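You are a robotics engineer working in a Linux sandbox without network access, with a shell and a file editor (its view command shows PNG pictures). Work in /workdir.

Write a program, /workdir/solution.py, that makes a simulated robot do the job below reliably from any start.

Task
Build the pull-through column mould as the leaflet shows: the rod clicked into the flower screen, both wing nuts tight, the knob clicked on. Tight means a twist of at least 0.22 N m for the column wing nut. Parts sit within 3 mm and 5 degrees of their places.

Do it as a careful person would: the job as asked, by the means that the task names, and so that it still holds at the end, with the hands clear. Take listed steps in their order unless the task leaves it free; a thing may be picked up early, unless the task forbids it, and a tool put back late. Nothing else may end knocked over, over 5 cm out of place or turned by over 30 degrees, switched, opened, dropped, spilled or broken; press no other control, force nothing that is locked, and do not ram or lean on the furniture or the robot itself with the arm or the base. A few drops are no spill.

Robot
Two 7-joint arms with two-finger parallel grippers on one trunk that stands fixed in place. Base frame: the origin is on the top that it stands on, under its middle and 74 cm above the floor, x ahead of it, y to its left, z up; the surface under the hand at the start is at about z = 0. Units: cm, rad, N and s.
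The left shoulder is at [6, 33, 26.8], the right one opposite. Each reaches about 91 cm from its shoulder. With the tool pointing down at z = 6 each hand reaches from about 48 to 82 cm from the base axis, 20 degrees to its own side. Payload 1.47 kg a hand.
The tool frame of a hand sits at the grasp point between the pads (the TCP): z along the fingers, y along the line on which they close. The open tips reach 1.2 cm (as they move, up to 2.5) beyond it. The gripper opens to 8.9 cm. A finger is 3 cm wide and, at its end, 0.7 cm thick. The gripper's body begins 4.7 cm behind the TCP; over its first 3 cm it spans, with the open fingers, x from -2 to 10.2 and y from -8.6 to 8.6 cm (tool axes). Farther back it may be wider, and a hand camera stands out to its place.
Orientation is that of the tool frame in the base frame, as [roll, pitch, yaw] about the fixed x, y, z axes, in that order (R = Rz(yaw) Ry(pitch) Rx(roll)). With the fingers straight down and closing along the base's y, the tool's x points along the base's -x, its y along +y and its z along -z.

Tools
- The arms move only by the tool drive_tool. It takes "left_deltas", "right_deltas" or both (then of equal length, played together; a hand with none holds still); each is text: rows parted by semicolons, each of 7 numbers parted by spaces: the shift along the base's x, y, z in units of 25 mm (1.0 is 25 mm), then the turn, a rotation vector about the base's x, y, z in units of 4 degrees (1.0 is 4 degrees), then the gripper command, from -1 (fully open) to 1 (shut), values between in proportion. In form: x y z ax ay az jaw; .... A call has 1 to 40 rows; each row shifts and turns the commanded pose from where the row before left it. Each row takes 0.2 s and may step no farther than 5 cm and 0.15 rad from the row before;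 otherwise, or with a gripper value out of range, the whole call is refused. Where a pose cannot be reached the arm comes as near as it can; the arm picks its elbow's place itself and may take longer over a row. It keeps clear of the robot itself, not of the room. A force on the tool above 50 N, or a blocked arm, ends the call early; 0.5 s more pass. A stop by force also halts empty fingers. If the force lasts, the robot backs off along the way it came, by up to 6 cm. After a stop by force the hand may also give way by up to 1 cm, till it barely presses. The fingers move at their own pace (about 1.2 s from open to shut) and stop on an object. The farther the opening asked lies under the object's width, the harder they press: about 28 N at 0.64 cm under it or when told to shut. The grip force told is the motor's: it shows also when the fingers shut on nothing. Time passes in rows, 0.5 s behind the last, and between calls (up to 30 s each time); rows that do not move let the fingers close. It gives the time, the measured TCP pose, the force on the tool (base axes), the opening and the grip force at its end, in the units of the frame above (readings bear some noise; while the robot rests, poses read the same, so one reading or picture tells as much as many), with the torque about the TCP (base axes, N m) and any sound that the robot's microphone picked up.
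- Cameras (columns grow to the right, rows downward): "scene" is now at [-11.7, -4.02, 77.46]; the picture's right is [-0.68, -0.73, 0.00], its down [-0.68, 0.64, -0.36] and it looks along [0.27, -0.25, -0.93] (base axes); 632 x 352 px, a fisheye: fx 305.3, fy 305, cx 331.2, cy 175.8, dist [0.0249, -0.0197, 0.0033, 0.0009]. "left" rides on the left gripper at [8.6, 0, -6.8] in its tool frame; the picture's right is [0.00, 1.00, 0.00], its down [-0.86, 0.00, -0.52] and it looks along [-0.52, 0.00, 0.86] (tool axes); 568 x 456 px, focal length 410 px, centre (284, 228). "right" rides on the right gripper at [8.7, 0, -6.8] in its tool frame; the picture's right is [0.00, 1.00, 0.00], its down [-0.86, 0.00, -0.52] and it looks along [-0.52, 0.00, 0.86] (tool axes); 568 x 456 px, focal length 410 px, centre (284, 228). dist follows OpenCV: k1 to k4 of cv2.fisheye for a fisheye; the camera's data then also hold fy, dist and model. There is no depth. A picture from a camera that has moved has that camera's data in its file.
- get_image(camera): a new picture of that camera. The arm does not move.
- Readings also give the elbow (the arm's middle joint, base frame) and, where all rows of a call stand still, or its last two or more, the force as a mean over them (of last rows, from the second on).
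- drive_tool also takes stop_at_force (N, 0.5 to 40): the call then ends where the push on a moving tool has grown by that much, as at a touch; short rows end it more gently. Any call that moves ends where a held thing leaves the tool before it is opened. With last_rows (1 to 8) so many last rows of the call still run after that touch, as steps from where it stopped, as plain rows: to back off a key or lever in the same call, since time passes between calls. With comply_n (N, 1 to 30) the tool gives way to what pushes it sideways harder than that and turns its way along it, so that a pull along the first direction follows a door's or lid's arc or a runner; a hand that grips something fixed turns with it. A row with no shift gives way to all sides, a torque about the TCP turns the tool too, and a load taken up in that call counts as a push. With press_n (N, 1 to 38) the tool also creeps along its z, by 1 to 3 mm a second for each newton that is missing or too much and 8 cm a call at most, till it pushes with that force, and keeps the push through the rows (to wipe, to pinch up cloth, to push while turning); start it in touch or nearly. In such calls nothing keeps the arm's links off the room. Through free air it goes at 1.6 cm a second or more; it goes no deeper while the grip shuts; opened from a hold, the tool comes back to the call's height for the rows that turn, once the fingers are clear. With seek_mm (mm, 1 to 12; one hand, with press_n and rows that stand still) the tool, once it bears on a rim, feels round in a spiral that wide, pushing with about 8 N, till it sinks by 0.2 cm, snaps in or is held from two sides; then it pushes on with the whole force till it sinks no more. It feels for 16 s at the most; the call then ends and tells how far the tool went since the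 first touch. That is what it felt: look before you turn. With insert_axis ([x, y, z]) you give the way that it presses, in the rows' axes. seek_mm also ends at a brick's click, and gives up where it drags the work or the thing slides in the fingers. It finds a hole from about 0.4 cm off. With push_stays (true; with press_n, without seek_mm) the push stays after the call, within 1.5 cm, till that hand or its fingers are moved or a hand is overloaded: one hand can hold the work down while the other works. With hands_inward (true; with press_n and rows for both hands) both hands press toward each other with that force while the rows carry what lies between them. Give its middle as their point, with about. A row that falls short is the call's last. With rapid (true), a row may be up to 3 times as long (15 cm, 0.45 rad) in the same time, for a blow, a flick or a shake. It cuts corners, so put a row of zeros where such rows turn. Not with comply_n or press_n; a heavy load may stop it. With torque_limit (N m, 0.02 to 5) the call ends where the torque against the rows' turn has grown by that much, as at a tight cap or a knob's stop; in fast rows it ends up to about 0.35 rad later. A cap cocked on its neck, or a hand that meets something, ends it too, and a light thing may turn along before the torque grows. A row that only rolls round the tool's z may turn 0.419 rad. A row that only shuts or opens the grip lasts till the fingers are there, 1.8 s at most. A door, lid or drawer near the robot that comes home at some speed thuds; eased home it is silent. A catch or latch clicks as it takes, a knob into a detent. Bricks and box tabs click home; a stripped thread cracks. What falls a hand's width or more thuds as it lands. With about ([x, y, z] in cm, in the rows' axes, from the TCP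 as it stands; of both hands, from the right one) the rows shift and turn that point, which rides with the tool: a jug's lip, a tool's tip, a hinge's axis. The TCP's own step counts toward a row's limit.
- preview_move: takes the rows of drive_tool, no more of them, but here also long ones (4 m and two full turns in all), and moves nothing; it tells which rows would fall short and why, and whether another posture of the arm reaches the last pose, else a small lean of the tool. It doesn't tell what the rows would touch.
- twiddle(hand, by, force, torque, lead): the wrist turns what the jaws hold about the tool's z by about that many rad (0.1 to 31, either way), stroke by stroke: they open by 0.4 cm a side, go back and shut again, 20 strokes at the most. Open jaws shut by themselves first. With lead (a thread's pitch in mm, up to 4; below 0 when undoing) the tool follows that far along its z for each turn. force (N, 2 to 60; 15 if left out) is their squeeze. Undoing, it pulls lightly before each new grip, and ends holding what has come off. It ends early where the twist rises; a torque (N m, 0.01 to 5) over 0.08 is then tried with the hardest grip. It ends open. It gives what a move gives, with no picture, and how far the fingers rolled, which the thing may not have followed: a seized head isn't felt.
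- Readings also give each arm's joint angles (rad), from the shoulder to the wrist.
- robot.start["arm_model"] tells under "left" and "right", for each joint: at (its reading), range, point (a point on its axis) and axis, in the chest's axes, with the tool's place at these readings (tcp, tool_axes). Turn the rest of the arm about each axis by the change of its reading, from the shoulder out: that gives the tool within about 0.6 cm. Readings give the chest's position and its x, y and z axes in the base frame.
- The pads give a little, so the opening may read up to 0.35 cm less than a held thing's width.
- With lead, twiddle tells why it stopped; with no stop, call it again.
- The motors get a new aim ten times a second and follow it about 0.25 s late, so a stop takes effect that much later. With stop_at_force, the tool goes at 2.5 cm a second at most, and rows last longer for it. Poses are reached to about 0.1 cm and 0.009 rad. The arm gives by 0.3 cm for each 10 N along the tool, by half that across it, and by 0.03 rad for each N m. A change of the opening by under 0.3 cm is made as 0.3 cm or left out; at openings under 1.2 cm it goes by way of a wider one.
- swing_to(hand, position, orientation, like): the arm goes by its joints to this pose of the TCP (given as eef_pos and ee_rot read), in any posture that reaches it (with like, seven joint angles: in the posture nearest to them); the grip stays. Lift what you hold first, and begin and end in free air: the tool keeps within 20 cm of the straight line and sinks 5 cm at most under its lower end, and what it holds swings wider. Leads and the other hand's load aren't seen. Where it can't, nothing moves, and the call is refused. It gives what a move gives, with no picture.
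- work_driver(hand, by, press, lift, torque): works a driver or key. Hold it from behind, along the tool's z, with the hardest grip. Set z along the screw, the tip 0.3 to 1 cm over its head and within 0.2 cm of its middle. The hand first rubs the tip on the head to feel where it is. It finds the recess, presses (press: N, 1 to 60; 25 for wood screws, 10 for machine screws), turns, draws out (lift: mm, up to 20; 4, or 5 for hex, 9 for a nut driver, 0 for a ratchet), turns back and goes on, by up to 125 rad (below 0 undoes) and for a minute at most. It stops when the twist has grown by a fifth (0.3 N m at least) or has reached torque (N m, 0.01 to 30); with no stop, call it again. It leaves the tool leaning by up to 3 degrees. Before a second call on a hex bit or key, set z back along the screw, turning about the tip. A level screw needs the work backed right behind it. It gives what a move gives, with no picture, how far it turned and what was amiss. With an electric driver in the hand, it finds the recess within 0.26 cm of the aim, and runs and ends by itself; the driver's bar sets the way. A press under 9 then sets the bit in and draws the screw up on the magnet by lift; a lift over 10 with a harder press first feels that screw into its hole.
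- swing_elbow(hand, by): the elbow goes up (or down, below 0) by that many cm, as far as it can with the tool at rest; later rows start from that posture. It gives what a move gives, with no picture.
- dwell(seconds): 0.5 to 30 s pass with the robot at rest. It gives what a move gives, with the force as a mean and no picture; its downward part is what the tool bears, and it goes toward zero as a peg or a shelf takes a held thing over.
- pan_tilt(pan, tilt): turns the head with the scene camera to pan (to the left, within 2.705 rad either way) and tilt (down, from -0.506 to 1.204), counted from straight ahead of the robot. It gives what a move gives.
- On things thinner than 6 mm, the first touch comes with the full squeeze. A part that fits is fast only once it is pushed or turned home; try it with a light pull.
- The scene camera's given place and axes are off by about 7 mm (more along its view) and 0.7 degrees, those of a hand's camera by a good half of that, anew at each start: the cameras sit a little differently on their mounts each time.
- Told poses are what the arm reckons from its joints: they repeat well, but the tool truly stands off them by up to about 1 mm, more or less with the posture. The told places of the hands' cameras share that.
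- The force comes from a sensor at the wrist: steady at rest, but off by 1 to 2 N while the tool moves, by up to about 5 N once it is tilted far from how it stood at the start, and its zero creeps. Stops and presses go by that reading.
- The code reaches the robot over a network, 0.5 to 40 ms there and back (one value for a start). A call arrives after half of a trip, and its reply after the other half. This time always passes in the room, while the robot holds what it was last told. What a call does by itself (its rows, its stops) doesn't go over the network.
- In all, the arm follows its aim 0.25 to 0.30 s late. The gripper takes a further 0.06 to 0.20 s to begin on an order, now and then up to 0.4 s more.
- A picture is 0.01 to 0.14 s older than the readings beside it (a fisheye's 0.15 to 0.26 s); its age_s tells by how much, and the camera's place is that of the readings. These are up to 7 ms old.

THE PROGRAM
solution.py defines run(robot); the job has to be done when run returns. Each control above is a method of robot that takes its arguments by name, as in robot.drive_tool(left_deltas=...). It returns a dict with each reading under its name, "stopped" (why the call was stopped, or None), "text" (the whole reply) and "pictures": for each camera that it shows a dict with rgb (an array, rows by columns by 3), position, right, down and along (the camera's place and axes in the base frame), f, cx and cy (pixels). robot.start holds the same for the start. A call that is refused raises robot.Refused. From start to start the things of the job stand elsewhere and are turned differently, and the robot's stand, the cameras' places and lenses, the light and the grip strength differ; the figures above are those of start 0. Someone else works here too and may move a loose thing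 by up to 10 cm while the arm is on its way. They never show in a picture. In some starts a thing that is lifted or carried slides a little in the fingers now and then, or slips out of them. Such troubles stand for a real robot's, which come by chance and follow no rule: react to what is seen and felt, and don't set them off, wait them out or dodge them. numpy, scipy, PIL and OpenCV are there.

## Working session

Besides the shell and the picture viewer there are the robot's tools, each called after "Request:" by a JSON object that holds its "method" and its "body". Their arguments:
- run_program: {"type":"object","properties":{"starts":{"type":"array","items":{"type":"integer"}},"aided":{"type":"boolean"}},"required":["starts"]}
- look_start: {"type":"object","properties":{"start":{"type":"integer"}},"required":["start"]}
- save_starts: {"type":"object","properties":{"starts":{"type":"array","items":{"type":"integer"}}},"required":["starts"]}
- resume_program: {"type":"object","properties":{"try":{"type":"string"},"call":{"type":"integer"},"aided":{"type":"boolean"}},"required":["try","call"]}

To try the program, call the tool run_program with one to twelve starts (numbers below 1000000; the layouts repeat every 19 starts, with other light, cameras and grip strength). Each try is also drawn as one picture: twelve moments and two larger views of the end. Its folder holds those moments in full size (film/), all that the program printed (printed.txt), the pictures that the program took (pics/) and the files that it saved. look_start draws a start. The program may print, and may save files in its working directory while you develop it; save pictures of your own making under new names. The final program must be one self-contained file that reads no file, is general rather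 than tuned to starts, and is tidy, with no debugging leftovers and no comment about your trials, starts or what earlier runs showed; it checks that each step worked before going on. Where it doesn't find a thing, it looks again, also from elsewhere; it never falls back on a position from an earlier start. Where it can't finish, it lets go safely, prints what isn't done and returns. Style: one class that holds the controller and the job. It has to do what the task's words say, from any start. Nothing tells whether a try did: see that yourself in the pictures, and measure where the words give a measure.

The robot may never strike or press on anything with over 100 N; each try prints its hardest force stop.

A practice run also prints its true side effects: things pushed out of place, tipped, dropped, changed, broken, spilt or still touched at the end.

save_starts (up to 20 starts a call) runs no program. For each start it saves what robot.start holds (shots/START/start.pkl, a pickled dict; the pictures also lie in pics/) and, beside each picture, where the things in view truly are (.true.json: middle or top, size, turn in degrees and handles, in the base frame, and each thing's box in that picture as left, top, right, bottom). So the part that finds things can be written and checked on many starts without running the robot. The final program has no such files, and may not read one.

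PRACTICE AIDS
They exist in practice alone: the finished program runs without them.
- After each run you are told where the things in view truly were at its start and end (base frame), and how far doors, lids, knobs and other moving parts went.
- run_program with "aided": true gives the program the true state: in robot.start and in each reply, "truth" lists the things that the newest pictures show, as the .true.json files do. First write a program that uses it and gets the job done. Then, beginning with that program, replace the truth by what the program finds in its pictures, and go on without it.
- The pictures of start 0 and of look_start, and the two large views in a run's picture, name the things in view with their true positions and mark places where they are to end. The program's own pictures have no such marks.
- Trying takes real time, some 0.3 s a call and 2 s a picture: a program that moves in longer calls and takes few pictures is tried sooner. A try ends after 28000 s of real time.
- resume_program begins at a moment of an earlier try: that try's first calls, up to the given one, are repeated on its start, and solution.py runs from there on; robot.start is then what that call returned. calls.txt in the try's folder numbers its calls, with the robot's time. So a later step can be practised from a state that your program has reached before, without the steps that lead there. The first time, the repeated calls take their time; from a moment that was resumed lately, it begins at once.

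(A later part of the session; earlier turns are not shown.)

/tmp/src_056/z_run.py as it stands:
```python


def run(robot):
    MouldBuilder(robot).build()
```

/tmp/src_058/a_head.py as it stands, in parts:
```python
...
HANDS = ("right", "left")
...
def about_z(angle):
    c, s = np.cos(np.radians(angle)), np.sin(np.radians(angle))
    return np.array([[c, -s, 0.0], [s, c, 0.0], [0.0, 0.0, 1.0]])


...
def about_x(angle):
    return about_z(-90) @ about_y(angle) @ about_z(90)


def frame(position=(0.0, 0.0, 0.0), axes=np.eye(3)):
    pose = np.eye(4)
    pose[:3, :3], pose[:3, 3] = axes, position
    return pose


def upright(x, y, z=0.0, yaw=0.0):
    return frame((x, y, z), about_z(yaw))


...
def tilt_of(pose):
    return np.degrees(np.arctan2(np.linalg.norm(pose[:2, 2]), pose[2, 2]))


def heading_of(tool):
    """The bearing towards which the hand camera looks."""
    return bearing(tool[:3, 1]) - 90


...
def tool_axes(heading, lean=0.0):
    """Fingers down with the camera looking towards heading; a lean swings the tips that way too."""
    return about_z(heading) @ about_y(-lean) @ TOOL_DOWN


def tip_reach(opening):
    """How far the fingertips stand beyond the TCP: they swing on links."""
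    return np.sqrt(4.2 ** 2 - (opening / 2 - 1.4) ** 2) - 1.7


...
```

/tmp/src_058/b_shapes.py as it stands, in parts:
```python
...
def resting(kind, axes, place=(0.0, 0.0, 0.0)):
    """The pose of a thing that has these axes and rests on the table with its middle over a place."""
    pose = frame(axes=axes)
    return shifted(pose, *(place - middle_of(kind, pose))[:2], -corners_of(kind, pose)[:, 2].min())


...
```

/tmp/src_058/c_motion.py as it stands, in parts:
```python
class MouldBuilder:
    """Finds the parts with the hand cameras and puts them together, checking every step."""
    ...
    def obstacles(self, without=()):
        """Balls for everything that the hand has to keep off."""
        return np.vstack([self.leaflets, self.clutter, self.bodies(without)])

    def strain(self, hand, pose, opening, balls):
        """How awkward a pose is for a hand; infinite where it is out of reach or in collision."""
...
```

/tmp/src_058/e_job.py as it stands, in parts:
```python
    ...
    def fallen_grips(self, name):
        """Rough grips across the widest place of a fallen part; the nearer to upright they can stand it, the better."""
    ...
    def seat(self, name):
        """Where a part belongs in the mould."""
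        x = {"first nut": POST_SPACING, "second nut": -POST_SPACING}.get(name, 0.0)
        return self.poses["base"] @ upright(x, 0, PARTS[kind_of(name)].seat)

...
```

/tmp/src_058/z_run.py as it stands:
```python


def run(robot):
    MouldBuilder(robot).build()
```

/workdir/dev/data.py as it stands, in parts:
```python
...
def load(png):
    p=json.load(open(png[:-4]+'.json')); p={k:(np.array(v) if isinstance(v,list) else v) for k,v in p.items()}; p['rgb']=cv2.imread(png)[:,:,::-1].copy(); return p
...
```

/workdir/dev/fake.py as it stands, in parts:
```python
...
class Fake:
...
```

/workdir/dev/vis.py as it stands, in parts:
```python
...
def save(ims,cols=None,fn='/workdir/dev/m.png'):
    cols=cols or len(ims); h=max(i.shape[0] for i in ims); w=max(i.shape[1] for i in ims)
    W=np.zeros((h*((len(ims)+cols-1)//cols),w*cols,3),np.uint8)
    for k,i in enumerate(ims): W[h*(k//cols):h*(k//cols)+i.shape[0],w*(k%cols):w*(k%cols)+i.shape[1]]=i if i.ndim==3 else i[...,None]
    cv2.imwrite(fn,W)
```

```bash
cd /workdir; cat src/d_vision.py; ls runs | tail -5; ls runs/058* | head -30
```

```text
    # ------------------------------------------------------------------ seeing

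    def look(self):
        """A view from the working hand's camera, taken at rest."""
        self.rest(1)
        picture = self.robot.get_image(camera=self.hand)["pictures"][self.hand]
        view = make_view(picture, self.mount[self.hand], self.tool(), float(self.sense("width")))
        if self.hand in self.wood:
            balance(view, self.wood[self.hand])
        return view

    def look_down(self, place):
        """A view of the table from high above a place, or from as near to there as the arm gets."""
        shoulder = self.shoulder[self.hand][:2]
        arm = place - shoulder
        position = (*shoulder + unit(arm) * max(np.linalg.norm(arm), 24.0), 42.5)
        self.travel(self.within_span(self.hand, frame(position, tool_axes(bearing(arm) + 180, -22))), slack=np.inf)
        if not self.load and self.opening[self.hand] < FULL_OPENING:
            self.grip(FULL_OPENING)
        return self.look()

    def circle(self, place):
        """Close views of a place from four sides."""
        hand, views = self.hand, []
        self.grip(FULL_OPENING)
        arm = place - self.shoulder[hand][:2]
        place = self.shoulder[hand][:2] + unit(arm) * max(np.linalg.norm(arm), 20.0)
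        for roll, height in ((-135, 24), (-45, 31), (45, 24), (135, 31)):
            pose = frame((*place, height), tool_axes(bearing(arm) + 180 + roll))
            while clearance(self.within_span(hand, pose), FULL_OPENING, self.obstacles()) < 2.5:
                pose = shifted(pose, z=1.0)
            self.travel(self.within_span(hand, pose), slack=np.inf)
            views.append(self.look())
        return views

    def fit_mount(self, views, base):
        """Fits the camera's true place on the hand, and the base, to views of the base from all sides."""
        mount, covers, marks = self.mount[self.hand], self.others("base"), []
        for view in views:
            seen = best_fit([view], "base", base, [(2, 2, 0, 0, 0, 5)], (0.5, 0.5, 0.5, 1, 1, 1), covers)[0]
            points, across, offsets, clarity = edge_offsets(view, "base", seen, view.covers + covers)
            marks.append((view, carry(inverse(seen), points), project(view, points) + offsets * across, across,
                          clarity * (np.abs(offsets) < 1.5)))
        total, spread = np.zeros(12), np.array([0.4] * 6 + [2, 2, 0, 0, 0, 5])
        for scale in (32, 16, 8, 4, 3, 3, 3, 3):
            rows = []
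            for view, local, pixels, across, clarity in marks:
                points = carry(base, local)
                moves = np.c_[-pixel_rates(view, points, view.told @ mount), pixel_rates(view, points, base),
                              pixels - project(view, points)]
                rows.append(np.c_[(moves / across[:, None]).real / scale, clarity * scale ** 2])
            rows = np.vstack(rows)
            change = solve(rows[:, :12], rows[:, 12], rows[:, 13], spread, total)
            mount[:], base, total = mount @ nudge(change[:6]), base @ nudge(change[6:]), total + change
        return base

    def calibrate(self):
        """Circles over the base to learn how the working hand's camera sits on its mount."""
        hand, views = self.hand, self.circle(self.poses["base"][:2, 3])
        self.wood.setdefault(hand, wood_tone(views))
        for done in range(6):
            self.put("base", self.fit_mount(views, self.poses["base"]))
            share = refine(views, "base", self.poses["base"], np.zeros(6), self.others("base"))[1]
            self.trace("calibrate", "base", share, self.poses["base"])
            if done and share > 0.5:
                self.calibrated.append(hand)
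                return
        self.mount[hand][:] = np.eye(4)
        raise RuntimeError(f"the {hand} camera does not make out the base")

    def chart(self, views):
        """Maps the bare table, and gives the wide areas where there is none: the floor and the standing leaflets."""
        self.bare |= table_map(views, [view.bare for view in views], 0.0) > 0
        wide = wide_areas(~self.bare, 57)
        beyond = np.abs(TABLE[..., 0] - 27.5) > 30
        self.off_table = wide | beyond | footprint(np.vstack([self.columns, self.leaflets]))
        return wide

    def find(self, name, views, tilts=(0,)):
        """Looks for a thing all over the table that the views show; False where it is not there."""
        kind = kind_of(name)
        bodies = self.bodies([name, "rod"] + ["base"] * any(tilts) + self.fitted * (name == "base"))
        taken = self.off_table | footprint(bodies[bodies[:, 2] < 4.0])
        play = np.array((1, 1, 0, 0, 0, 0)) * (0.5 if self.hand in self.calibrated else 1.5)
        found = []
        for tilt in tilts:
            reach = np.array((3.0 if kind == "bar" else 1.5, 1.5, 0, 0, 0, 10 if tilt else LOOKS[kind].turn))
            reach[:2] *= 0.5 if kind == "nut" else 1.0
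            for guess in candidates(views, kind, tilt, taken, 8):
                showing = [view for view in views if shows(view, project(view, middle_of(kind, guess)))]
                if showing:
                    pivot = level_pivot(kind, guess)
                    pose = best_fit(showing, kind, guess, [reach], np.minimum(reach, 5) / 3, pivot=pivot)[0]
                    fits = [(view, *best_fit([view], kind, pose, [play], play, pivot=pivot)) for view in showing]
                    scores = [share * colour_contrast(view, kind, fit) for view, fit, share in fits]
                    found.append((np.mean(scores), pose))
        score, pose = max(found, key=lambda option: option[0], default=(0.0, None))
        self.trace("find", name, score, pose)
        if score > LOOKS[kind].afar:
            self.put(name, pose)
        return score > LOOKS[kind].afar

    def discount(self, views, name):
        """Counts as bare what the views show of the known things, so that only the one that is sought stands out."""
        for view in views:
            for thing in self.others(name):
                view.bare |= morph(silhouette(view, [thing]), cv2.MORPH_DILATE, 3) & coloured(view, thing[0])
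            view.bare = morph(view.bare, cv2.MORPH_CLOSE, 1)
            view.bare |= wide_areas(~view.bare, 71) & coloured(view, "paper")
        return views

    def examine(self, name, views):
        """Circles over a part to see how it lies, for it may have tipped over; False where it is something else."""
        kind = kind_of(name)
        place = middle_of(kind, self.poses[name])
        self.use(self.nearest_hand(place))
        views = views + self.discount(self.circle(place[:2]), name)
        pose, share = free_fit(views, kind, self.poses[name], self.others(name))
        if kind == "rod" and warmth(views, carry(pose, (0, 0, 1))) < warmth(views, carry(pose, (0, 0, 16))):
            pose = turned_over(kind, pose)    # its foot is of brass
        if kind in ("tube", "bar") and pose[2, 2] + 0.2 * pose[:3, 2] @ unit(COMMON_GROUND - place) < 0:
            pose = turned_over(kind, pose)    # either way up will do
        self.poses[name] = settled(kind, pose)
        self.trace("examine", name, share, self.poses[name])
        return share > LOOKS[kind].close

    def seen_at(self, name, pose, views):
        """Whether a part stands in a pose, give or take the play that it has there; where it does, that is noted."""
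        kind = kind_of(name)
        plays = {"rod": (0.1, 0.1, 0, 4, 4, 0), "nut": (0.3, 0.3, 0.6, 0, 0, 90)}
        play = np.array(plays.get(kind, (0.3, 0.3, 0, 0, 0, 0)))
        guess = shifted(pose, z=-play[2] / 2)    # a nut may be some way down its thread
        fit, share = best_fit(views, kind, guess, [0.3 * play, play], np.minimum(play, 9) / 3, self.others(name))
        self.trace("check", name, share, fit)
        there = share > (0.28 if kind == "nut" else 0.33) and apart(fit, pose) < (0.22 if kind == "screen" else 0.4)
        if kind in ("plug", "screen"):    # their seats have much the same outlines as they have
            there &= max(colour_contrast(view, kind, fit) for view in views) > 0.2
        if there:
            self.poses[name] = fit if kind == "nut" or tilt_of(fit) > 1.2 else pose
        return there

    def rod_in_rest(self, views):
        return self.seen_at("rod", shifted(self.poses["rest"], z=ROD_IN_REST), views)

    def on_seat(self, name, views):
        """Whether a part is seen on its seat in the mould."""
        like = self.poses.get("base" if name == "bar" else name, np.eye(4))
        there = self.seen_at(name, upright(*self.seat(name)[:3, 3], bearing(like[:3, 0])), views)
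        self.fitted = [other for other in self.fitted if other != name] + [name] * int(there)
        return there

    def search(self, name):
        """Finds a thing from above: round where it was last, then all over the table from new places."""
        fallen = PARTS[kind_of(name)].fallen if name in STEPS else ()
        last = self.poses.get(name, upright(*COMMON_GROUND))
        if fallen and apart(last, self.seat(name)) < 5.0 and self.on_seat(name, self.circle(self.seat(name)[:2, 3])):
            return
        for place in [last[:2, 3], *np.add(SURVEY, (3, -4))]:
            if self.calibrated and not self.load:
                self.use(self.nearest_hand(place))
            across = about_z(bearing(place - self.shoulder[self.hand][:2]))[:2, 1]
            views = [self.look_down(place + 7.0 * side * across) for side in (-1, 1)]
            self.chart(views)
            if name == "rod" and any(self.check("rest", view) for view in views) and self.rod_in_rest(views):
                return
            if self.find(name, self.discount(views, name), (0, *fallen)):
                if not fallen or self.examine(name, views):
                    return
                self.poses[name] = last
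        raise RuntimeError(f"the {name} is nowhere to be seen")

    def survey(self):
        """Looks the table over for the parts, and for whatever else the hands have to keep off."""
        self.use("right")
        views = [self.look_down(np.array(place)) for place in SURVEY]
        self.wood[self.hand] = wood_tone(views)
        for view in views:
            balance(view, self.wood[self.hand])
        self.leaflets = leaflet_balls(self.chart(views))
        if not self.find("base", views):
            self.search("base")
        self.calibrate()
        self.bare[:] = False
        self.leaflets = leaflet_balls(self.chart(views))
        for name in ("plug", "screen", "knob", "bar", "rest", "tube", "first nut", "second nut"):
            if not self.find(name, views):
                self.search(name)
        self.poses["rod"] = shifted(self.poses["rest"], z=ROD_IN_REST)
        strange = [~view.bare & ~morph(silhouette(view, self.others()), cv2.MORPH_DILATE, 6) for view in views]
        cells = (table_map(views, strange, 1.5) > 0.6) & ~morph(self.off_table, cv2.MORPH_DILATE, 2.0 / CELL)
        cells = morph(morph(cells, cv2.MORPH_OPEN, 1), cv2.MORPH_DILATE, 2)
        self.clutter = np.reshape([(x, y, 1.5, 0.9) for x, y, _ in TABLE[::4, ::4][cells[::4, ::4]]], (-1, 4))

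    def others(self, name=None):
        """Kind and pose of every known thing but one."""
        poses = {**self.poses, **({self.load.name: self.tool() @ self.load.pose} if self.load else {})}
        return [(kind_of(other), pose) for other, pose in poses.items() if other != name]

    def put(self, name, pose):
        """Notes where a thing is; what stands on it goes along."""
        if name in self.poses:
            if pose[:2, 0] @ self.poses[name][:2, 0] < 0 and pose[2, 2] > 0.999:
                pose = spun(pose, 180)
            in_rest = name == "rest" and "rod" in self.poses and apart(self.poses["rod"], self.poses["rest"]) < 0.5
            for rider in self.fitted if name == "base" else ["rod"] * int(in_rest):
                self.poses[rider] = pose @ inverse(self.poses[name]) @ self.poses[rider]
        self.poses[name] = pose

    def check(self, name, view):
        """Measures a thing afresh close to its known pose; False where it is not there."""
        kind, askew = kind_of(name), tilt_of(self.poses[name]) > 0.1
        wide = np.array((1.0, 1.0, 0, 0, 0, 5 if askew else LOOKS[kind].turn / 2))
        reaches = [0.35 * wide, wide] + [3.0 * wide] * (kind == "base")
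        pose, share = best_fit([view], kind, self.poses[name], reaches, np.minimum(wide, 9) / 3,
                               self.others(name), level_pivot(kind, self.poses[name]))
        self.trace("check", name, share, pose)
        half_hidden = self.load and alike(pose, self.poses[name], 0.5)
        there = share > LOOKS[kind].close * (0.6 if askew or half_hidden else 1.0)
        if there:
            self.put(name, pose)
        return there

    def locate(self, name):
        """Measures a thing where it stood, else searches for it; False where the hand had to leave for that."""
        view = self.look()
        if name != "rod" or apart(self.poses["rod"], self.poses["rest"]) > 0.5:
            missing = None if self.check(name, view) else name
        elif self.check("rest", view):
            missing = None if self.rod_in_rest([view]) else "rod"
        else:
            missing = "rest"
        if missing:
            self.search(missing)
        return not missing

    def locate_load(self):
        """Measures how the load sits in the fingers, where it may have slid or turned; gives the view."""
        view = self.look()
        kind, pose = kind_of(self.load.name), self.tool() @ self.load.pose
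        turn = 20.0 * (kind == "nut")
        reaches = [(0, 0, slide, 0, 0, 0) for slide in (0.2, 1.0, 3.0)]
        reaches += [(0, 0, 0.4, 0, 3, turn), (0, 0, 1.2, 0, 8, turn)]
        if kind == "rod":
            pose, reaches = slid_rod(view, pose), [(0, 0, 0.4, 0, 1, 0), (0, 0, 1.2, 0, 2.5, 0)]
        pinch = frame(carry(self.tool(), (0, 0, tip_reach(self.load.width) - 0.8)), about_z(heading_of(self.tool())))
        spread = (0.08 * (kind != "rod"), 0.05, 0.3, 0.5, 1.5, LOOKS[kind].turn / 20)
        pose, share = best_fit([view], kind, pose, reaches, spread, pivot=inverse(pose) @ pinch)
        self.trace("held", self.load.name, share, pose)
        if share < 0.7 * LOOKS[kind].close:
            raise RuntimeError(f"the {self.load.name} has swung out of place in the fingers")
        self.load.pose = inverse(self.tool()) @ pose
        return view

058_start181
058_start232
058_start251
058_start270
058_start289
runs/058_start167:
calls.txt
film
film.png
pics
printed.txt
solution.py

runs/058_start169:
calls.txt
film
film.png
pics
printed.txt
solution.py

runs/058_start170:
calls.txt
film
film.png
pics
printed.txt
solution.py

runs/058_start171:
calls.txt
film
film.png
pics
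printed.txt
```

```bash
cd /workdir; cat runs/058_start270/printed.txt; ls runs/058_start270/film runs/058_start270/pics | tail -40; wc -l runs/058_start270/calls.txt; cat dev/mkraw.py dev/build.sh dev/z_log.py
```

```text
Trying again: the second nut slipped out of the fingers.
Trying again: no hand can take the second nut where it is.
Trying again: no hand can take the second nut where it is.
Trying again: no hand can take the second nut where it is.
Trying again: no hand can take the second nut where it is.
Trying again: no hand can take the second nut where it is.
Stopped: no hand can take the second nut where it is. Not done: second nut, knob.
583_right.json
583_right.png
588_right.json
588_right.png
593_right.json
593_right.png
599_right.json
599_right.png
605_right.json
605_right.png
608_right.json
608_right.png
612_right.json
612_right.png
617_right.json
617_right.png
623_right.json
623_right.png
628_right.json
628_right.png
634_right.json
634_right.png
638_right.json
638_right.png
642_right.json
642_right.png
646_right.json
646_right.png
652_right.json
652_right.png
657_right.json
657_right.png
663_right.json
663_right.png
667_right.json
667_right.png
672_right.json
672_right.png
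676_right.json
676_right.png
625 runs/058_start270/calls.txt
# mkraw.py HAND bodyfile : resume without saved state
import sys,pickle,os
log=open('/workdir/dev/z_log.py').read().split('def run(')[0]
open('/tmp/z_res.py','w').write(log+open(sys.argv[2]).read()+f'''
def run(robot):
    robot.start.setdefault('arm_model',{pickle.load(open("/workdir/shots/0/start.pkl","rb"))["arm_model"]!r})
    m=Logged(Counted(robot)); m.states=[]; m.hand={sys.argv[1]!r}; m.opening[m.hand]=float(m.sense('width'))
    try: body(m)
    except Exception: print(traceback.format_exc()[-600:])
    pickle.dump((m.log,m.steps,m.mount,m.wood,m.states),open('log.pkl','wb'))
''')
os.system('/workdir/dev/build.sh /tmp/z_res.py')
#!/bin/bash
cd /workdir; cat src/[a-y]_*.py ${1:-src/z_run.py} > solution.py; python3 -m py_compile solution.py


import pickle, time, traceback
class Logged(MouldBuilder):
    log=[]; steps=[]
    def note(self,r):
        super().note(r); h=self.hand
        self.steps.append(dict(t=r['time'],hand=h,tool=self.tool(),aim=self.aim[h],load=self.load and self.load.name,w=r[h+'_width'],g=r[h+'_gripper_force'],F=r[h+'_force'],T=r[h+'_ft_torque'],q=r[h+'_joint angles'],truth=r.get('truth'),heard=r.get('heard'),stopped=r['stopped'],call=self.robot.calls))
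        if r.get('heard') and 'snap' not in r['heard']: print('HEARD',r['heard'],r['time'])
    def trace(self,*a):
        self.steps[-1].setdefault('trace',[]).append(a)
    def look(self):
        v=super().look()
        self.log.append(dict(hand=self.hand,tool=self.tool(),w=float(self.sense('width')),truth=self.robot.last.get('truth'),t=self.reading['time'],load=self.load and (self.load.name,self.load.pose.copy()),poses=dict(self.poses),step=len(self.steps)-1,call=self.robot.calls))
        return v
    def fit(self,name):
        self.states.append((self.robot.calls,name,pickle.dumps({k:v for k,v in vars(self).items() if k not in('robot','reading','states')})))
        super().fit(name)
class Counted:
    def __init__(s,r): s.r=r; s.calls=0; s.start=r.start; s.Refused=r.Refused
    def __getattr__(s,n):
        def f(**k):
            s.calls+=1; s.last=getattr(s.r,n)(**k); return s.last
        return f
def run(robot):
    m=Logged(Counted(robot)); m.states=[]; t=time.time()
    try: m.build()
    except Exception as e: print(traceback.format_exc()[-400:])
    pickle.dump((m.log,m.steps,m.mount,m.wood,m.states),open('log.pkl','wb')); print('done',len(m.fitted),round(time.time()-t))
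```

View /workdir/runs/058_start270/film.png

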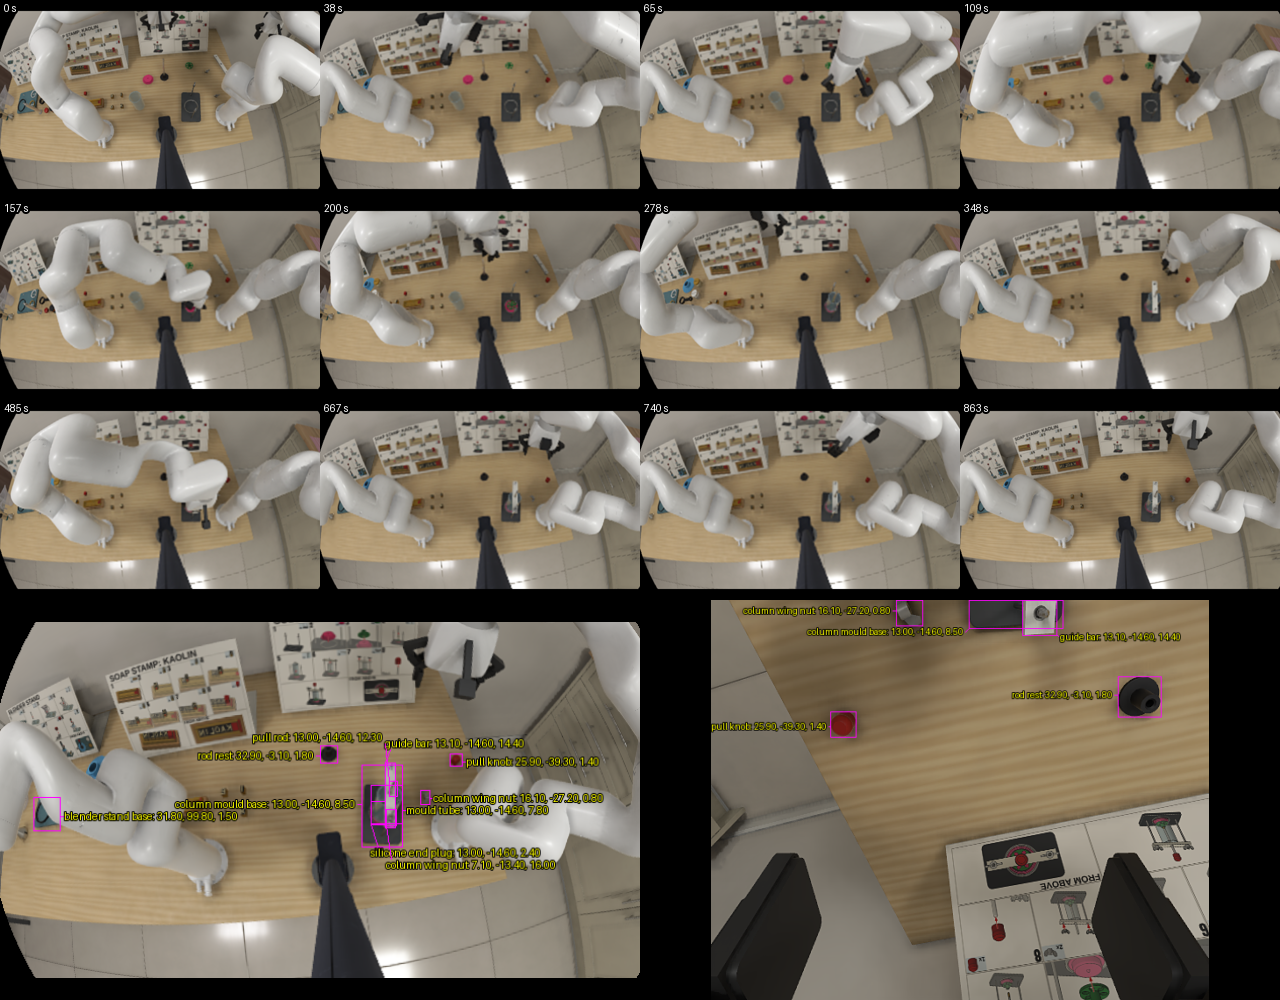

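```bash
cd /workdir; cat dev/fake.py dev/ed.py dev/mkres.py; grep -n "" runs/058_start270/calls.txt | sed -n '380,470p' | cut -c1-160
```

```text
import pickle,sys,numpy as np
sys.path.insert(0,'/workdir')
from solution import *
np.set_printoptions(precision=2,suppress=True,linewidth=170)
class Fake:
    class Refused(Exception): pass
    def __init__(s,n): s.start=pickle.load(open(f'/workdir/shots/{n}/start.pkl','rb'))
A='/workdir/src/a_head.py'; S='/workdir/src/b_sight.py'; H='/workdir/src/b_shapes.py'; V='/workdir/src/d_vision.py'; C='/workdir/src/c_motion.py'; J='/workdir/src/e_job.py'
def sub(f,a,b,n=1):
    s=open(f).read(); assert s.count(a)>=1,(f,a)
    if n==1: assert s.count(a)==1,('many',f,a)
    open(f,'w').write(s.replace(a,b))
def between(f,a,b,new):
    s=open(f).read(); i=s.index(a); j=s.index(b,i+1) if b else len(s); open(f,'w').write(s[:i]+new+s[j:])
# mkres.py RUN STEPNAME bodyfile : builds solution.py that resumes with the state saved before that step
import sys,pickle,base64,zlib,os
sys.path.insert(0,'/workdir')
states=pickle.load(open(f'/workdir/runs/{sys.argv[1]}/log.pkl','rb'))[4]
call,name,blob=[s for s in states if s[1]==sys.argv[2]][0]
log=open('/workdir/dev/z_log.py').read().split('def run(')[0]
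open('/tmp/z_res.py','w').write(log+open(sys.argv[3]).read()+f'''
import base64,zlib
def run(robot):
    m=Logged.__new__(Logged); vars(m).update(pickle.loads(zlib.decompress(base64.b64decode({base64.b64encode(zlib.compress(blob))!r}))))
    m.robot=Counted(robot); m.reading=robot.start; m.states=[]; m.aim={{h:m.tool(h) for h in HANDS}}
    robot.start.setdefault('arm_model',{pickle.load(open("/workdir/shots/0/start.pkl","rb"))["arm_model"]!r})
    try: m.rest(1); body(m)
    except Exception: print(traceback.format_exc()[-600:])
    pickle.dump((m.log,m.steps,m.mount,m.wood,m.states),open('log.pkl','wb'))
''')
os.system('/workdir/dev/build.sh /tmp/z_res.py'); print('call',call)
380:380 520.5 s drive_tool
381:381 521.2 s drive_tool
382:382 522.1 s drive_tool
383:383 523.0 s drive_tool
384:384 523.7 s drive_tool
385:385 524.6 s drive_tool
386:386 525.5 s drive_tool
387:387 526.2 s drive_tool
388:388 527.1 s drive_tool
389:389 528.1 s drive_tool
390:390 528.8 s drive_tool
391:391 529.7 s drive_tool
392:392 530.6 s drive_tool
393:393 531.3 s drive_tool
394:394 532.2 s drive_tool
395:395 533.1 s drive_tool
396:396 533.9 s drive_tool
397:397 534.8 s drive_tool
398:398 535.7 s drive_tool
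399:399 536.4 s drive_tool
400:400 537.3 s drive_tool
401:401 538.2 s drive_tool
402:402 538.9 s drive_tool
403:403 539.8 s drive_tool
404:404 540.7 s drive_tool
405:405 541.5 s drive_tool
406:406 542.4 s drive_tool
407:407 543.3 s drive_tool
408:408 544.0 s drive_tool
409:409 544.9 s drive_tool
410:410 545.8 s drive_tool
411:411 546.5 s drive_tool
412:412 547.4 s drive_tool
413:413 548.4 s drive_tool
414:414 549.1 s drive_tool
415:415 550.0 s drive_tool
416:416 550.9 s drive_tool
417:417 553.0 s drive_tool
418:418 553.7 s drive_tool
419:419 554.6 s drive_tool
420:420 555.5 s drive_tool
421:421 557.6 s drive_tool
422:422 558.6 s drive_tool
423:423 559.9 s drive_tool
424:424 560.8 s drive_tool
425:425 561.5 s drive_tool
426:426 561.5 s get_image
427:427 561.8 s preview_move
428:428 561.8 s preview_move
429:429 561.8 s preview_move
430:430 561.8 s preview_move
431:431 561.9 s preview_move
432:432 562.8 s drive_tool
433:433 567.3 s drive_tool
434:434 568.0 s drive_tool
435:435 568.7 s drive_tool
436:436 568.7 s get_image
437:437 569.5 s drive_tool
438:438 571.0 s drive_tool
439:439 571.8 s drive_tool
440:440 572.5 s drive_tool
441:441 573.2 s drive_tool
442:442 573.2 s get_image
443:443 574.8 s drive_tool
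444:444 576.3 s drive_tool
445:445 577.4 s drive_tool
446:446 580.3 s drive_tool
447:447 583.4 s swing_to
448:448 584.9 s swing_to
449:449 586.6 s swing_to
450:450 588.0 s swing_to
451:451 588.7 s drive_tool
452:452 590.4 s swing_to
453:453 592.0 s swing_to
454:454 594.4 s swing_to
455:455 596.1 s swing_to
456:456 599.6 s drive_tool
457:457 600.4 s drive_tool
458:458 602.1 s drive_tool
459:459 602.9 s drive_tool
460:460 602.9 s get_image
461:461 605.2 s drive_tool
462:462 605.9 s drive_tool
463:463 606.6 s drive_tool
464:464 606.6 s get_image
465:465 609.1 s drive_tool
466:466 613.2 s drive_tool
467:467 614.6 s swing_elbow
468:468 617.5 s drive_tool
469:469 618.2 s drive_tool
470:470 618.2 s get_image
```

```bash
cd /workdir; cat > dev/t70.py <<'E'
from fake import *
m=MouldBuilder(Fake(4))
m.poses={'base':upright(13.1,-14.5,0,170)}
for n in ('plug','screen','rod','tube','bar','first nut'): m.poses[n]=m.seat(n); m.fitted.append(n)
name='second nut'
for yaw in range(0,360,30):
    m.poses[name]=resting('nut',about_z(yaw)@about_x(90),np.array((16.1,-27.2,0)))
    pose=m.poses[name]; balls=m.obstacles([name])
    g=list(m.fallen_grips(name))
    ok=[(h,x) for x in g for h in HANDS if np.isfinite(m.strain(h,pose@x.pose,x.opening,balls))]
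    print(yaw,len(g),len(ok),sorted({(h[0],round(heading_of(pose@x.pose)),round(180-tilt_of(pose@x.pose))) for h,x in ok})[:12])
print('free')
for h in HANDS:
  for lean in (-45,-30,-15,0,15,30,45,60):
    print(h,lean,[hd for hd in range(0,360,15) if np.isfinite(m.strain(h,frame(np.array((16.1,-27.2,0.25+1.5*abs(np.sin(np.radians(lean)))))-tool_axes(hd,lean)[:,2]*tip_reach(1.6),tool_axes(hd,lean)),5.6,balls))])
E
cd dev; time python3 t70.py; ls ../runs/058_start270/pics | grep png | tail -42 | head -14
```

```text
0 104 0 []
30 104 0 []
60 104 40 [('l', -210, 0), ('l', -210, 10), ('l', -210, 20), ('l', -210, 30), ('l', -30, 0), ('l', -30, 10), ('l', -30, 20), ('l', -30, 30), ('r', -210, 20), ('r', -210, 30), ('r', -210, 40), ('r', -30, 20)]
90 104 42 [('l', -180, 0), ('l', -180, 10), ('l', -180, 20), ('l', -180, 30), ('l', -180, 40), ('l', 0, 30), ('l', 0, 40), ('l', 0, 50), ('l', 0, 60), ('r', -180, 20), ('r', -180, 30), ('r', -180, 40)]
120 104 42 [('l', -150, 0), ('l', -150, 10), ('l', -150, 20), ('l', -150, 30), ('l', -150, 40), ('l', 30, 30), ('l', 30, 40), ('l', 30, 50), ('l', 30, 60), ('r', -150, 20), ('r', -150, 30), ('r', -150, 40)]
150 104 9 [('l', -120, 0), ('r', -120, 20)]
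180 104 2 [('l', 90, 0)]
210 104 0 []
240 104 25 [('l', -210, 10), ('l', -210, 20), ('l', -210, 30), ('l', -30, 10), ('l', -30, 20), ('l', -30, 30), ('r', -210, 30), ('r', -210, 40), ('r', -30, 30)]
270 104 33 [('l', -180, 10), ('l', -180, 20), ('l', -180, 30), ('l', -180, 40), ('l', 0, 40), ('l', 0, 50), ('l', 0, 60), ('r', -180, 20), ('r', -180, 30), ('r', -180, 40)]
300 104 34 [('l', -150, 10), ('l', -150, 20), ('l', -150, 30), ('l', -150, 40), ('l', 30, 40), ('l', 30, 50), ('l', 30, 60), ('r', -150, 20), ('r', -150, 30), ('r', -150, 40)]
330 104 7 [('r', -120, 20), ('r', -120, 30)]
free
right -45 []
right -30 [315]
right -15 []
right 0 []
right 15 [180, 195, 210, 225, 240]
right 30 [135, 150, 165, 180, 195, 210, 225]
right 45 [135, 150, 165, 180, 195, 210]
right 60 [120, 135, 150, 165, 180, 195, 210, 225]
left -45 [0, 15, 30]
left -30 [0, 15, 30, 45, 330, 345]
left -15 [330, 345]
left 0 [75, 165, 345]
left 15 [150, 165, 180, 195, 210, 225]
left 30 [150, 165, 180, 195, 210, 225]
left 45 [180, 195, 210]
left 60 [180, 195, 210, 225]
337_right.png
344_right.png
363_left.png
470_left.png
481_left.png
487_left.png
506_right.png
510_right.png
516_right.png
519_right.png
523_right.png
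529_right.png
534_right.png
539_right.png
real	0m3.712s
user	0m3.685s
sys	0m0.069s
```

```bash
cd /workdir; cat dev/mont.py | head -20; python3 -c "
from PIL import Image
fs=['487_left','506_right','510_right','516_right','519_right','523_right']
im=Image.new('RGB',(568*3,456*2))
for i,f in enumerate(fs): im.paste(Image.open(f'runs/058_start270/pics/{f}.png'),(568*(i%3),456*(i//3)))
im.save('dev/m.png')"; sed -n '470,540p' runs/058_start270/calls.txt | tr '\n' '|'
```

```text
import sys,glob
from PIL import Image, ImageDraw
# usage: mont.py cols scale rot files...
cols=int(sys.argv[1]); sc=float(sys.argv[2]); rot=int(sys.argv[3]); fs=sys.argv[4:]
ims=[Image.open(f).convert('RGB').rotate(rot,expand=True) for f in fs]
ims=[i.resize((int(i.width*sc),int(i.height*sc)),Image.LANCZOS) for i in ims]
w=max(i.width for i in ims); h=max(i.height for i in ims)
W=Image.new('RGB',(w*cols,h*((len(ims)+cols-1)//cols)))
for k,i in enumerate(ims):
    ImageDraw.Draw(i).text((2,2),fs[k].split('/')[-1],fill=(255,255,0))
    W.paste(i,(w*(k%cols),h*(k//cols)))
W.save('/workdir/dev/m.png')
470 618.2 s get_image|471 621.6 s drive_tool|472 622.3 s drive_tool|473 622.3 s get_image|474 625.6 s drive_tool|475 627.0 s swing_elbow|476 627.7 s drive_tool|477 627.7 s get_image|478 631.5 s drive_tool|479 632.7 s swing_elbow|480 633.4 s drive_tool|481 634.1 s drive_tool|482 634.1 s get_image|483 639.6 s drive_tool|484 644.2 s drive_tool|485 645.9 s drive_tool|486 646.6 s drive_tool|487 646.6 s get_image|488 649.0 s drive_tool|489 650.3 s swing_elbow|490 651.0 s drive_tool|491 651.7 s drive_tool|492 651.7 s get_image|493 654.3 s drive_tool|494 658.5 s drive_tool|495 659.8 s swing_elbow|496 662.7 s drive_tool|497 663.5 s drive_tool|498 663.5 s get_image|499 667.2 s drive_tool|500 667.9 s drive_tool|501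 668.6 s drive_tool|502 668.6 s get_image|503 672.0 s drive_tool|504 673.3 s swing_elbow|505 674.0 s drive_tool|506 674.0 s get_image|507 677.4 s drive_tool|508 678.7 s swing_elbow|509 679.4 s drive_tool|510 679.4 s get_image|511 684.1 s drive_tool|512 688.6 s drive_tool|513 690.3 s drive_tool|514 691.0 s drive_tool|515 691.0 s get_image|516 693.4 s drive_tool|517 694.6 s swing_elbow|518 695.3 s drive_tool|519 696.0 s drive_tool|520 696.0 s get_image|521 698.7 s drive_tool|522 702.9 s drive_tool|523 704.4 s swing_elbow|524 707.4 s drive_tool|525 708.1 s drive_tool|526 708.1 s get_image|527 711.4 s drive_tool|528 712.1 s drive_tool|529 712.1 s get_image|530 715.9 s drive_tool|531 717.2 s swing_elbow|532 717.9 s drive_tool|533 718.6 s drive_tool|534 718.6 s get_image|535 722.3 s drive_tool|536 723.5 s swing_elbow|537 724.3 s drive_tool|538 725.0 s drive_tool|539 725.0 s get_image|540 729.8 s drive_tool|
```

View /workdir/dev/m.png

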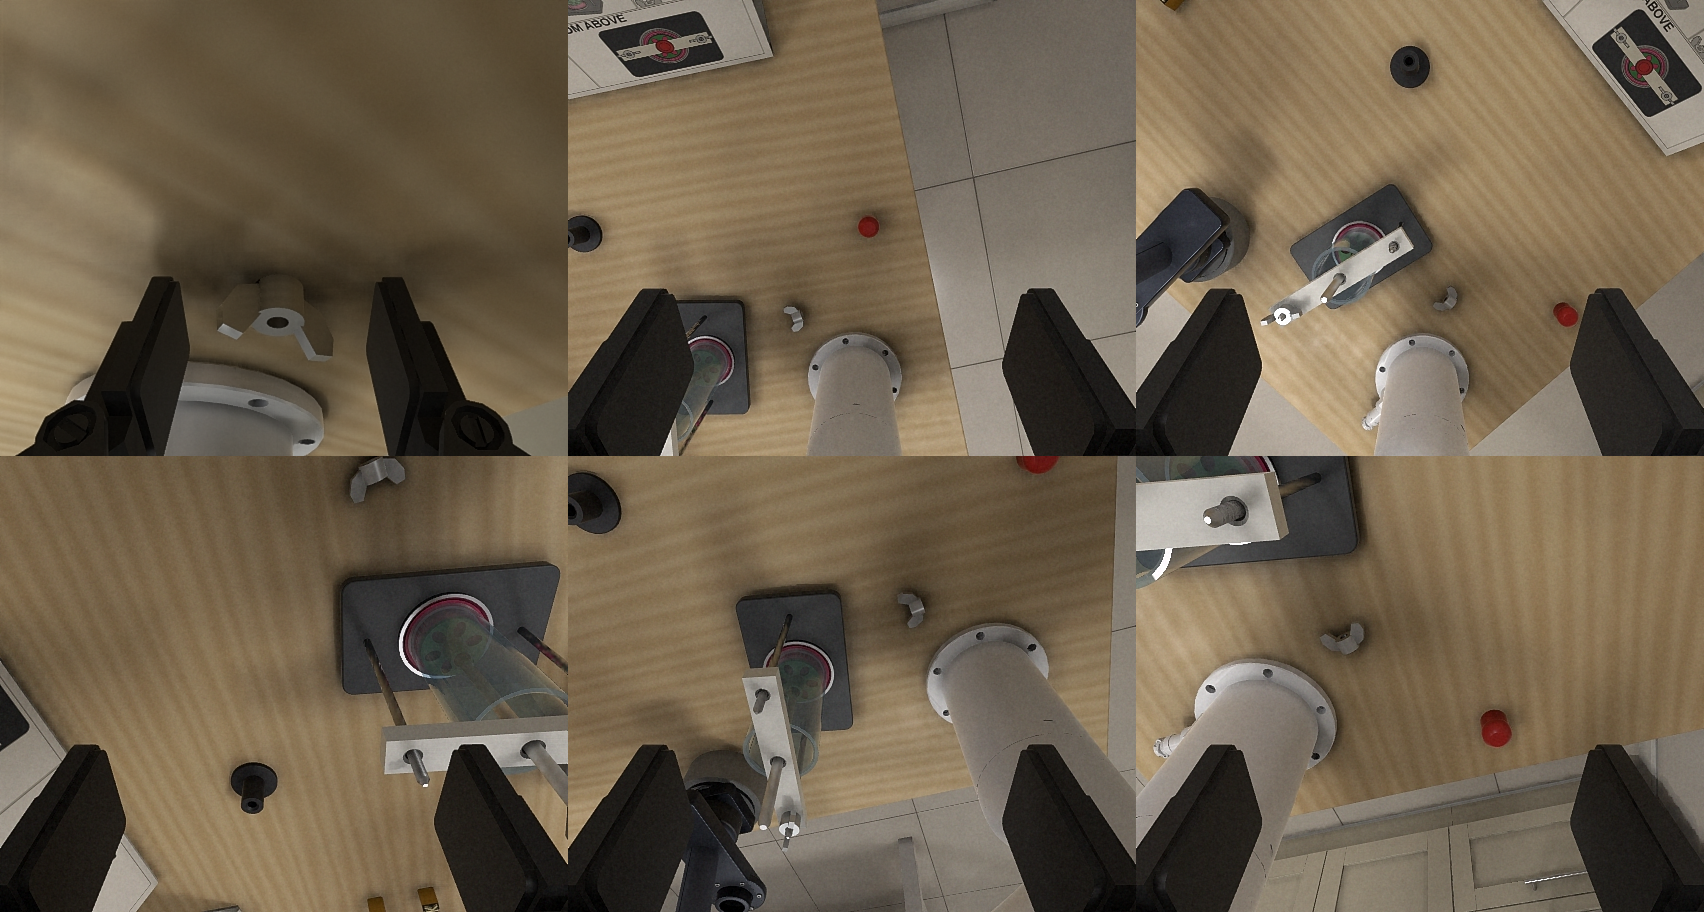

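```bash
cd /workdir; python3 - <<'E'
import json,glob
for f in glob.glob('shots/4/*true.json')+glob.glob('shots/4/pics/*true.json'):
    d=json.load(open(f))
    for t in (d if isinstance(d,list) else d.get('things',d)):
        if 'nut' in str(t.get('name')) or 'mould base' in str(t.get('name')): print(f,t)
E
ls runs/058_start270/pics | grep png | tr '\n' ' '; python3 dev/mont.py 3 1 0 runs/058_start270/pics/{470,481,487}_left.png
```

```text
shots/4/pics/000_scene.true.json {'name': 'column mould base', 'centre': [13.1, -14.5, 8.5], 'size': [16.0, 10.0, 17.0], 'yaw': 170.0, 'tilt': 0, 'foot_top_z': [0.0, 17.0], 'box': [291, 170, 348, 252]}
shots/4/pics/000_scene.true.json {'name': 'column wing nut', 'centre': [33.1, -28.3, 1.0], 'size': [3.8, 1.6, 2.0], 'yaw': 115.0, 'tilt': 0, 'foot_top_z': [0.0, 2.0]}
shots/4/pics/000_scene.true.json {'name': 'column wing nut', 'centre': [17.3, -29.9, 1.0], 'size': [3.8, 1.6, 2.0], 'yaw': 95.0, 'tilt': 0, 'foot_top_z': [0.0, 2.0], 'box': [350, 170, 362, 180]}
shots/4/pics/000_right.true.json {'name': 'column mould base', 'centre': [13.1, -14.5, 8.5], 'size': [16.0, 10.0, 17.0], 'yaw': 170.0, 'tilt': 0, 'foot_top_z': [0.0, 17.0]}
shots/4/pics/000_right.true.json {'name': 'column wing nut', 'centre': [33.1, -28.3, 1.0], 'size': [3.8, 1.6, 2.0], 'yaw': 115.0, 'tilt': 0, 'foot_top_z': [0.0, 2.0], 'box': [468, 61, 512, 84]}
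shots/4/pics/000_right.true.json {'name': 'column wing nut', 'centre': [17.3, -29.9, 1.0], 'size': [3.8, 1.6, 2.0], 'yaw': 95.0, 'tilt': 0, 'foot_top_z': [0.0, 2.0]}
shots/4/pics/000_left.true.json {'name': 'column mould base', 'centre': [13.1, -14.5, 8.5], 'size': [16.0, 10.0, 17.0], 'yaw': 170.0, 'tilt': 0, 'foot_top_z': [0.0, 17.0]}
shots/4/pics/000_left.true.json {'name': 'column wing nut', 'centre': [33.1, -28.3, 1.0], 'size': [3.8, 1.6, 2.0], 'yaw': 115.0, 'tilt': 0, 'foot_top_z': [0.0, 2.0], 'box': [12, 12, 54, 38]}
shots/4/pics/000_left.true.json {'name': 'column wing nut', 'centre': [17.3, -29.9, 1.0], 'size': [3.8, 1.6, 2.0], 'yaw': 95.0, 'tilt': 0, 'foot_top_z': [0.0, 2.0]}
000_left.png 000_right.png 000_scene.png 015_right.png 018_right.png 023_right.png 026_right.png 031_right.png 036_right.png 043_right.png 048_right.png 055_right.png 060_right.png 081_left.png 086_left.png 090_left.png 095_left.png 103_left.png 110_left.png 114_left.png 120_left.png 125_left.png 137_left.png 145_left.png 154_left.png 159_left.png 164_left.png 169_left.png 175_left.png 183_left.png 192_left.png 197_left.png 202_left.png 206_left.png 220_left.png 227_left.png 232_left.png 237_left.png 243_left.png 248_left.png 257_left.png 275_right.png 284_right.png 289_right.png 295_right.png 299_right.png 310_right.png 317_right.png 324_right.png 328_right.png 333_right.png 337_right.png 344_right.png 363_left.png 470_left.png 481_left.png 487_left.png 506_right.png 510_right.png 516_right.png 519_right.png 523_right.png 529_right.png 534_right.png 539_right.png 545_right.png 550_right.png 554_right.png 558_right.png 563_right.png 568_right.png 575_right.png 578_right.png 583_right.png 588_right.png 593_right.png 599_right.png 605_right.png 608_right.png 612_right.png 617_right.png 623_right.png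 628_right.png 634_right.png 638_right.png 642_right.png 646_right.png 652_right.png 657_right.png 663_right.png 667_right.png 672_right.png 676_right.png 
```

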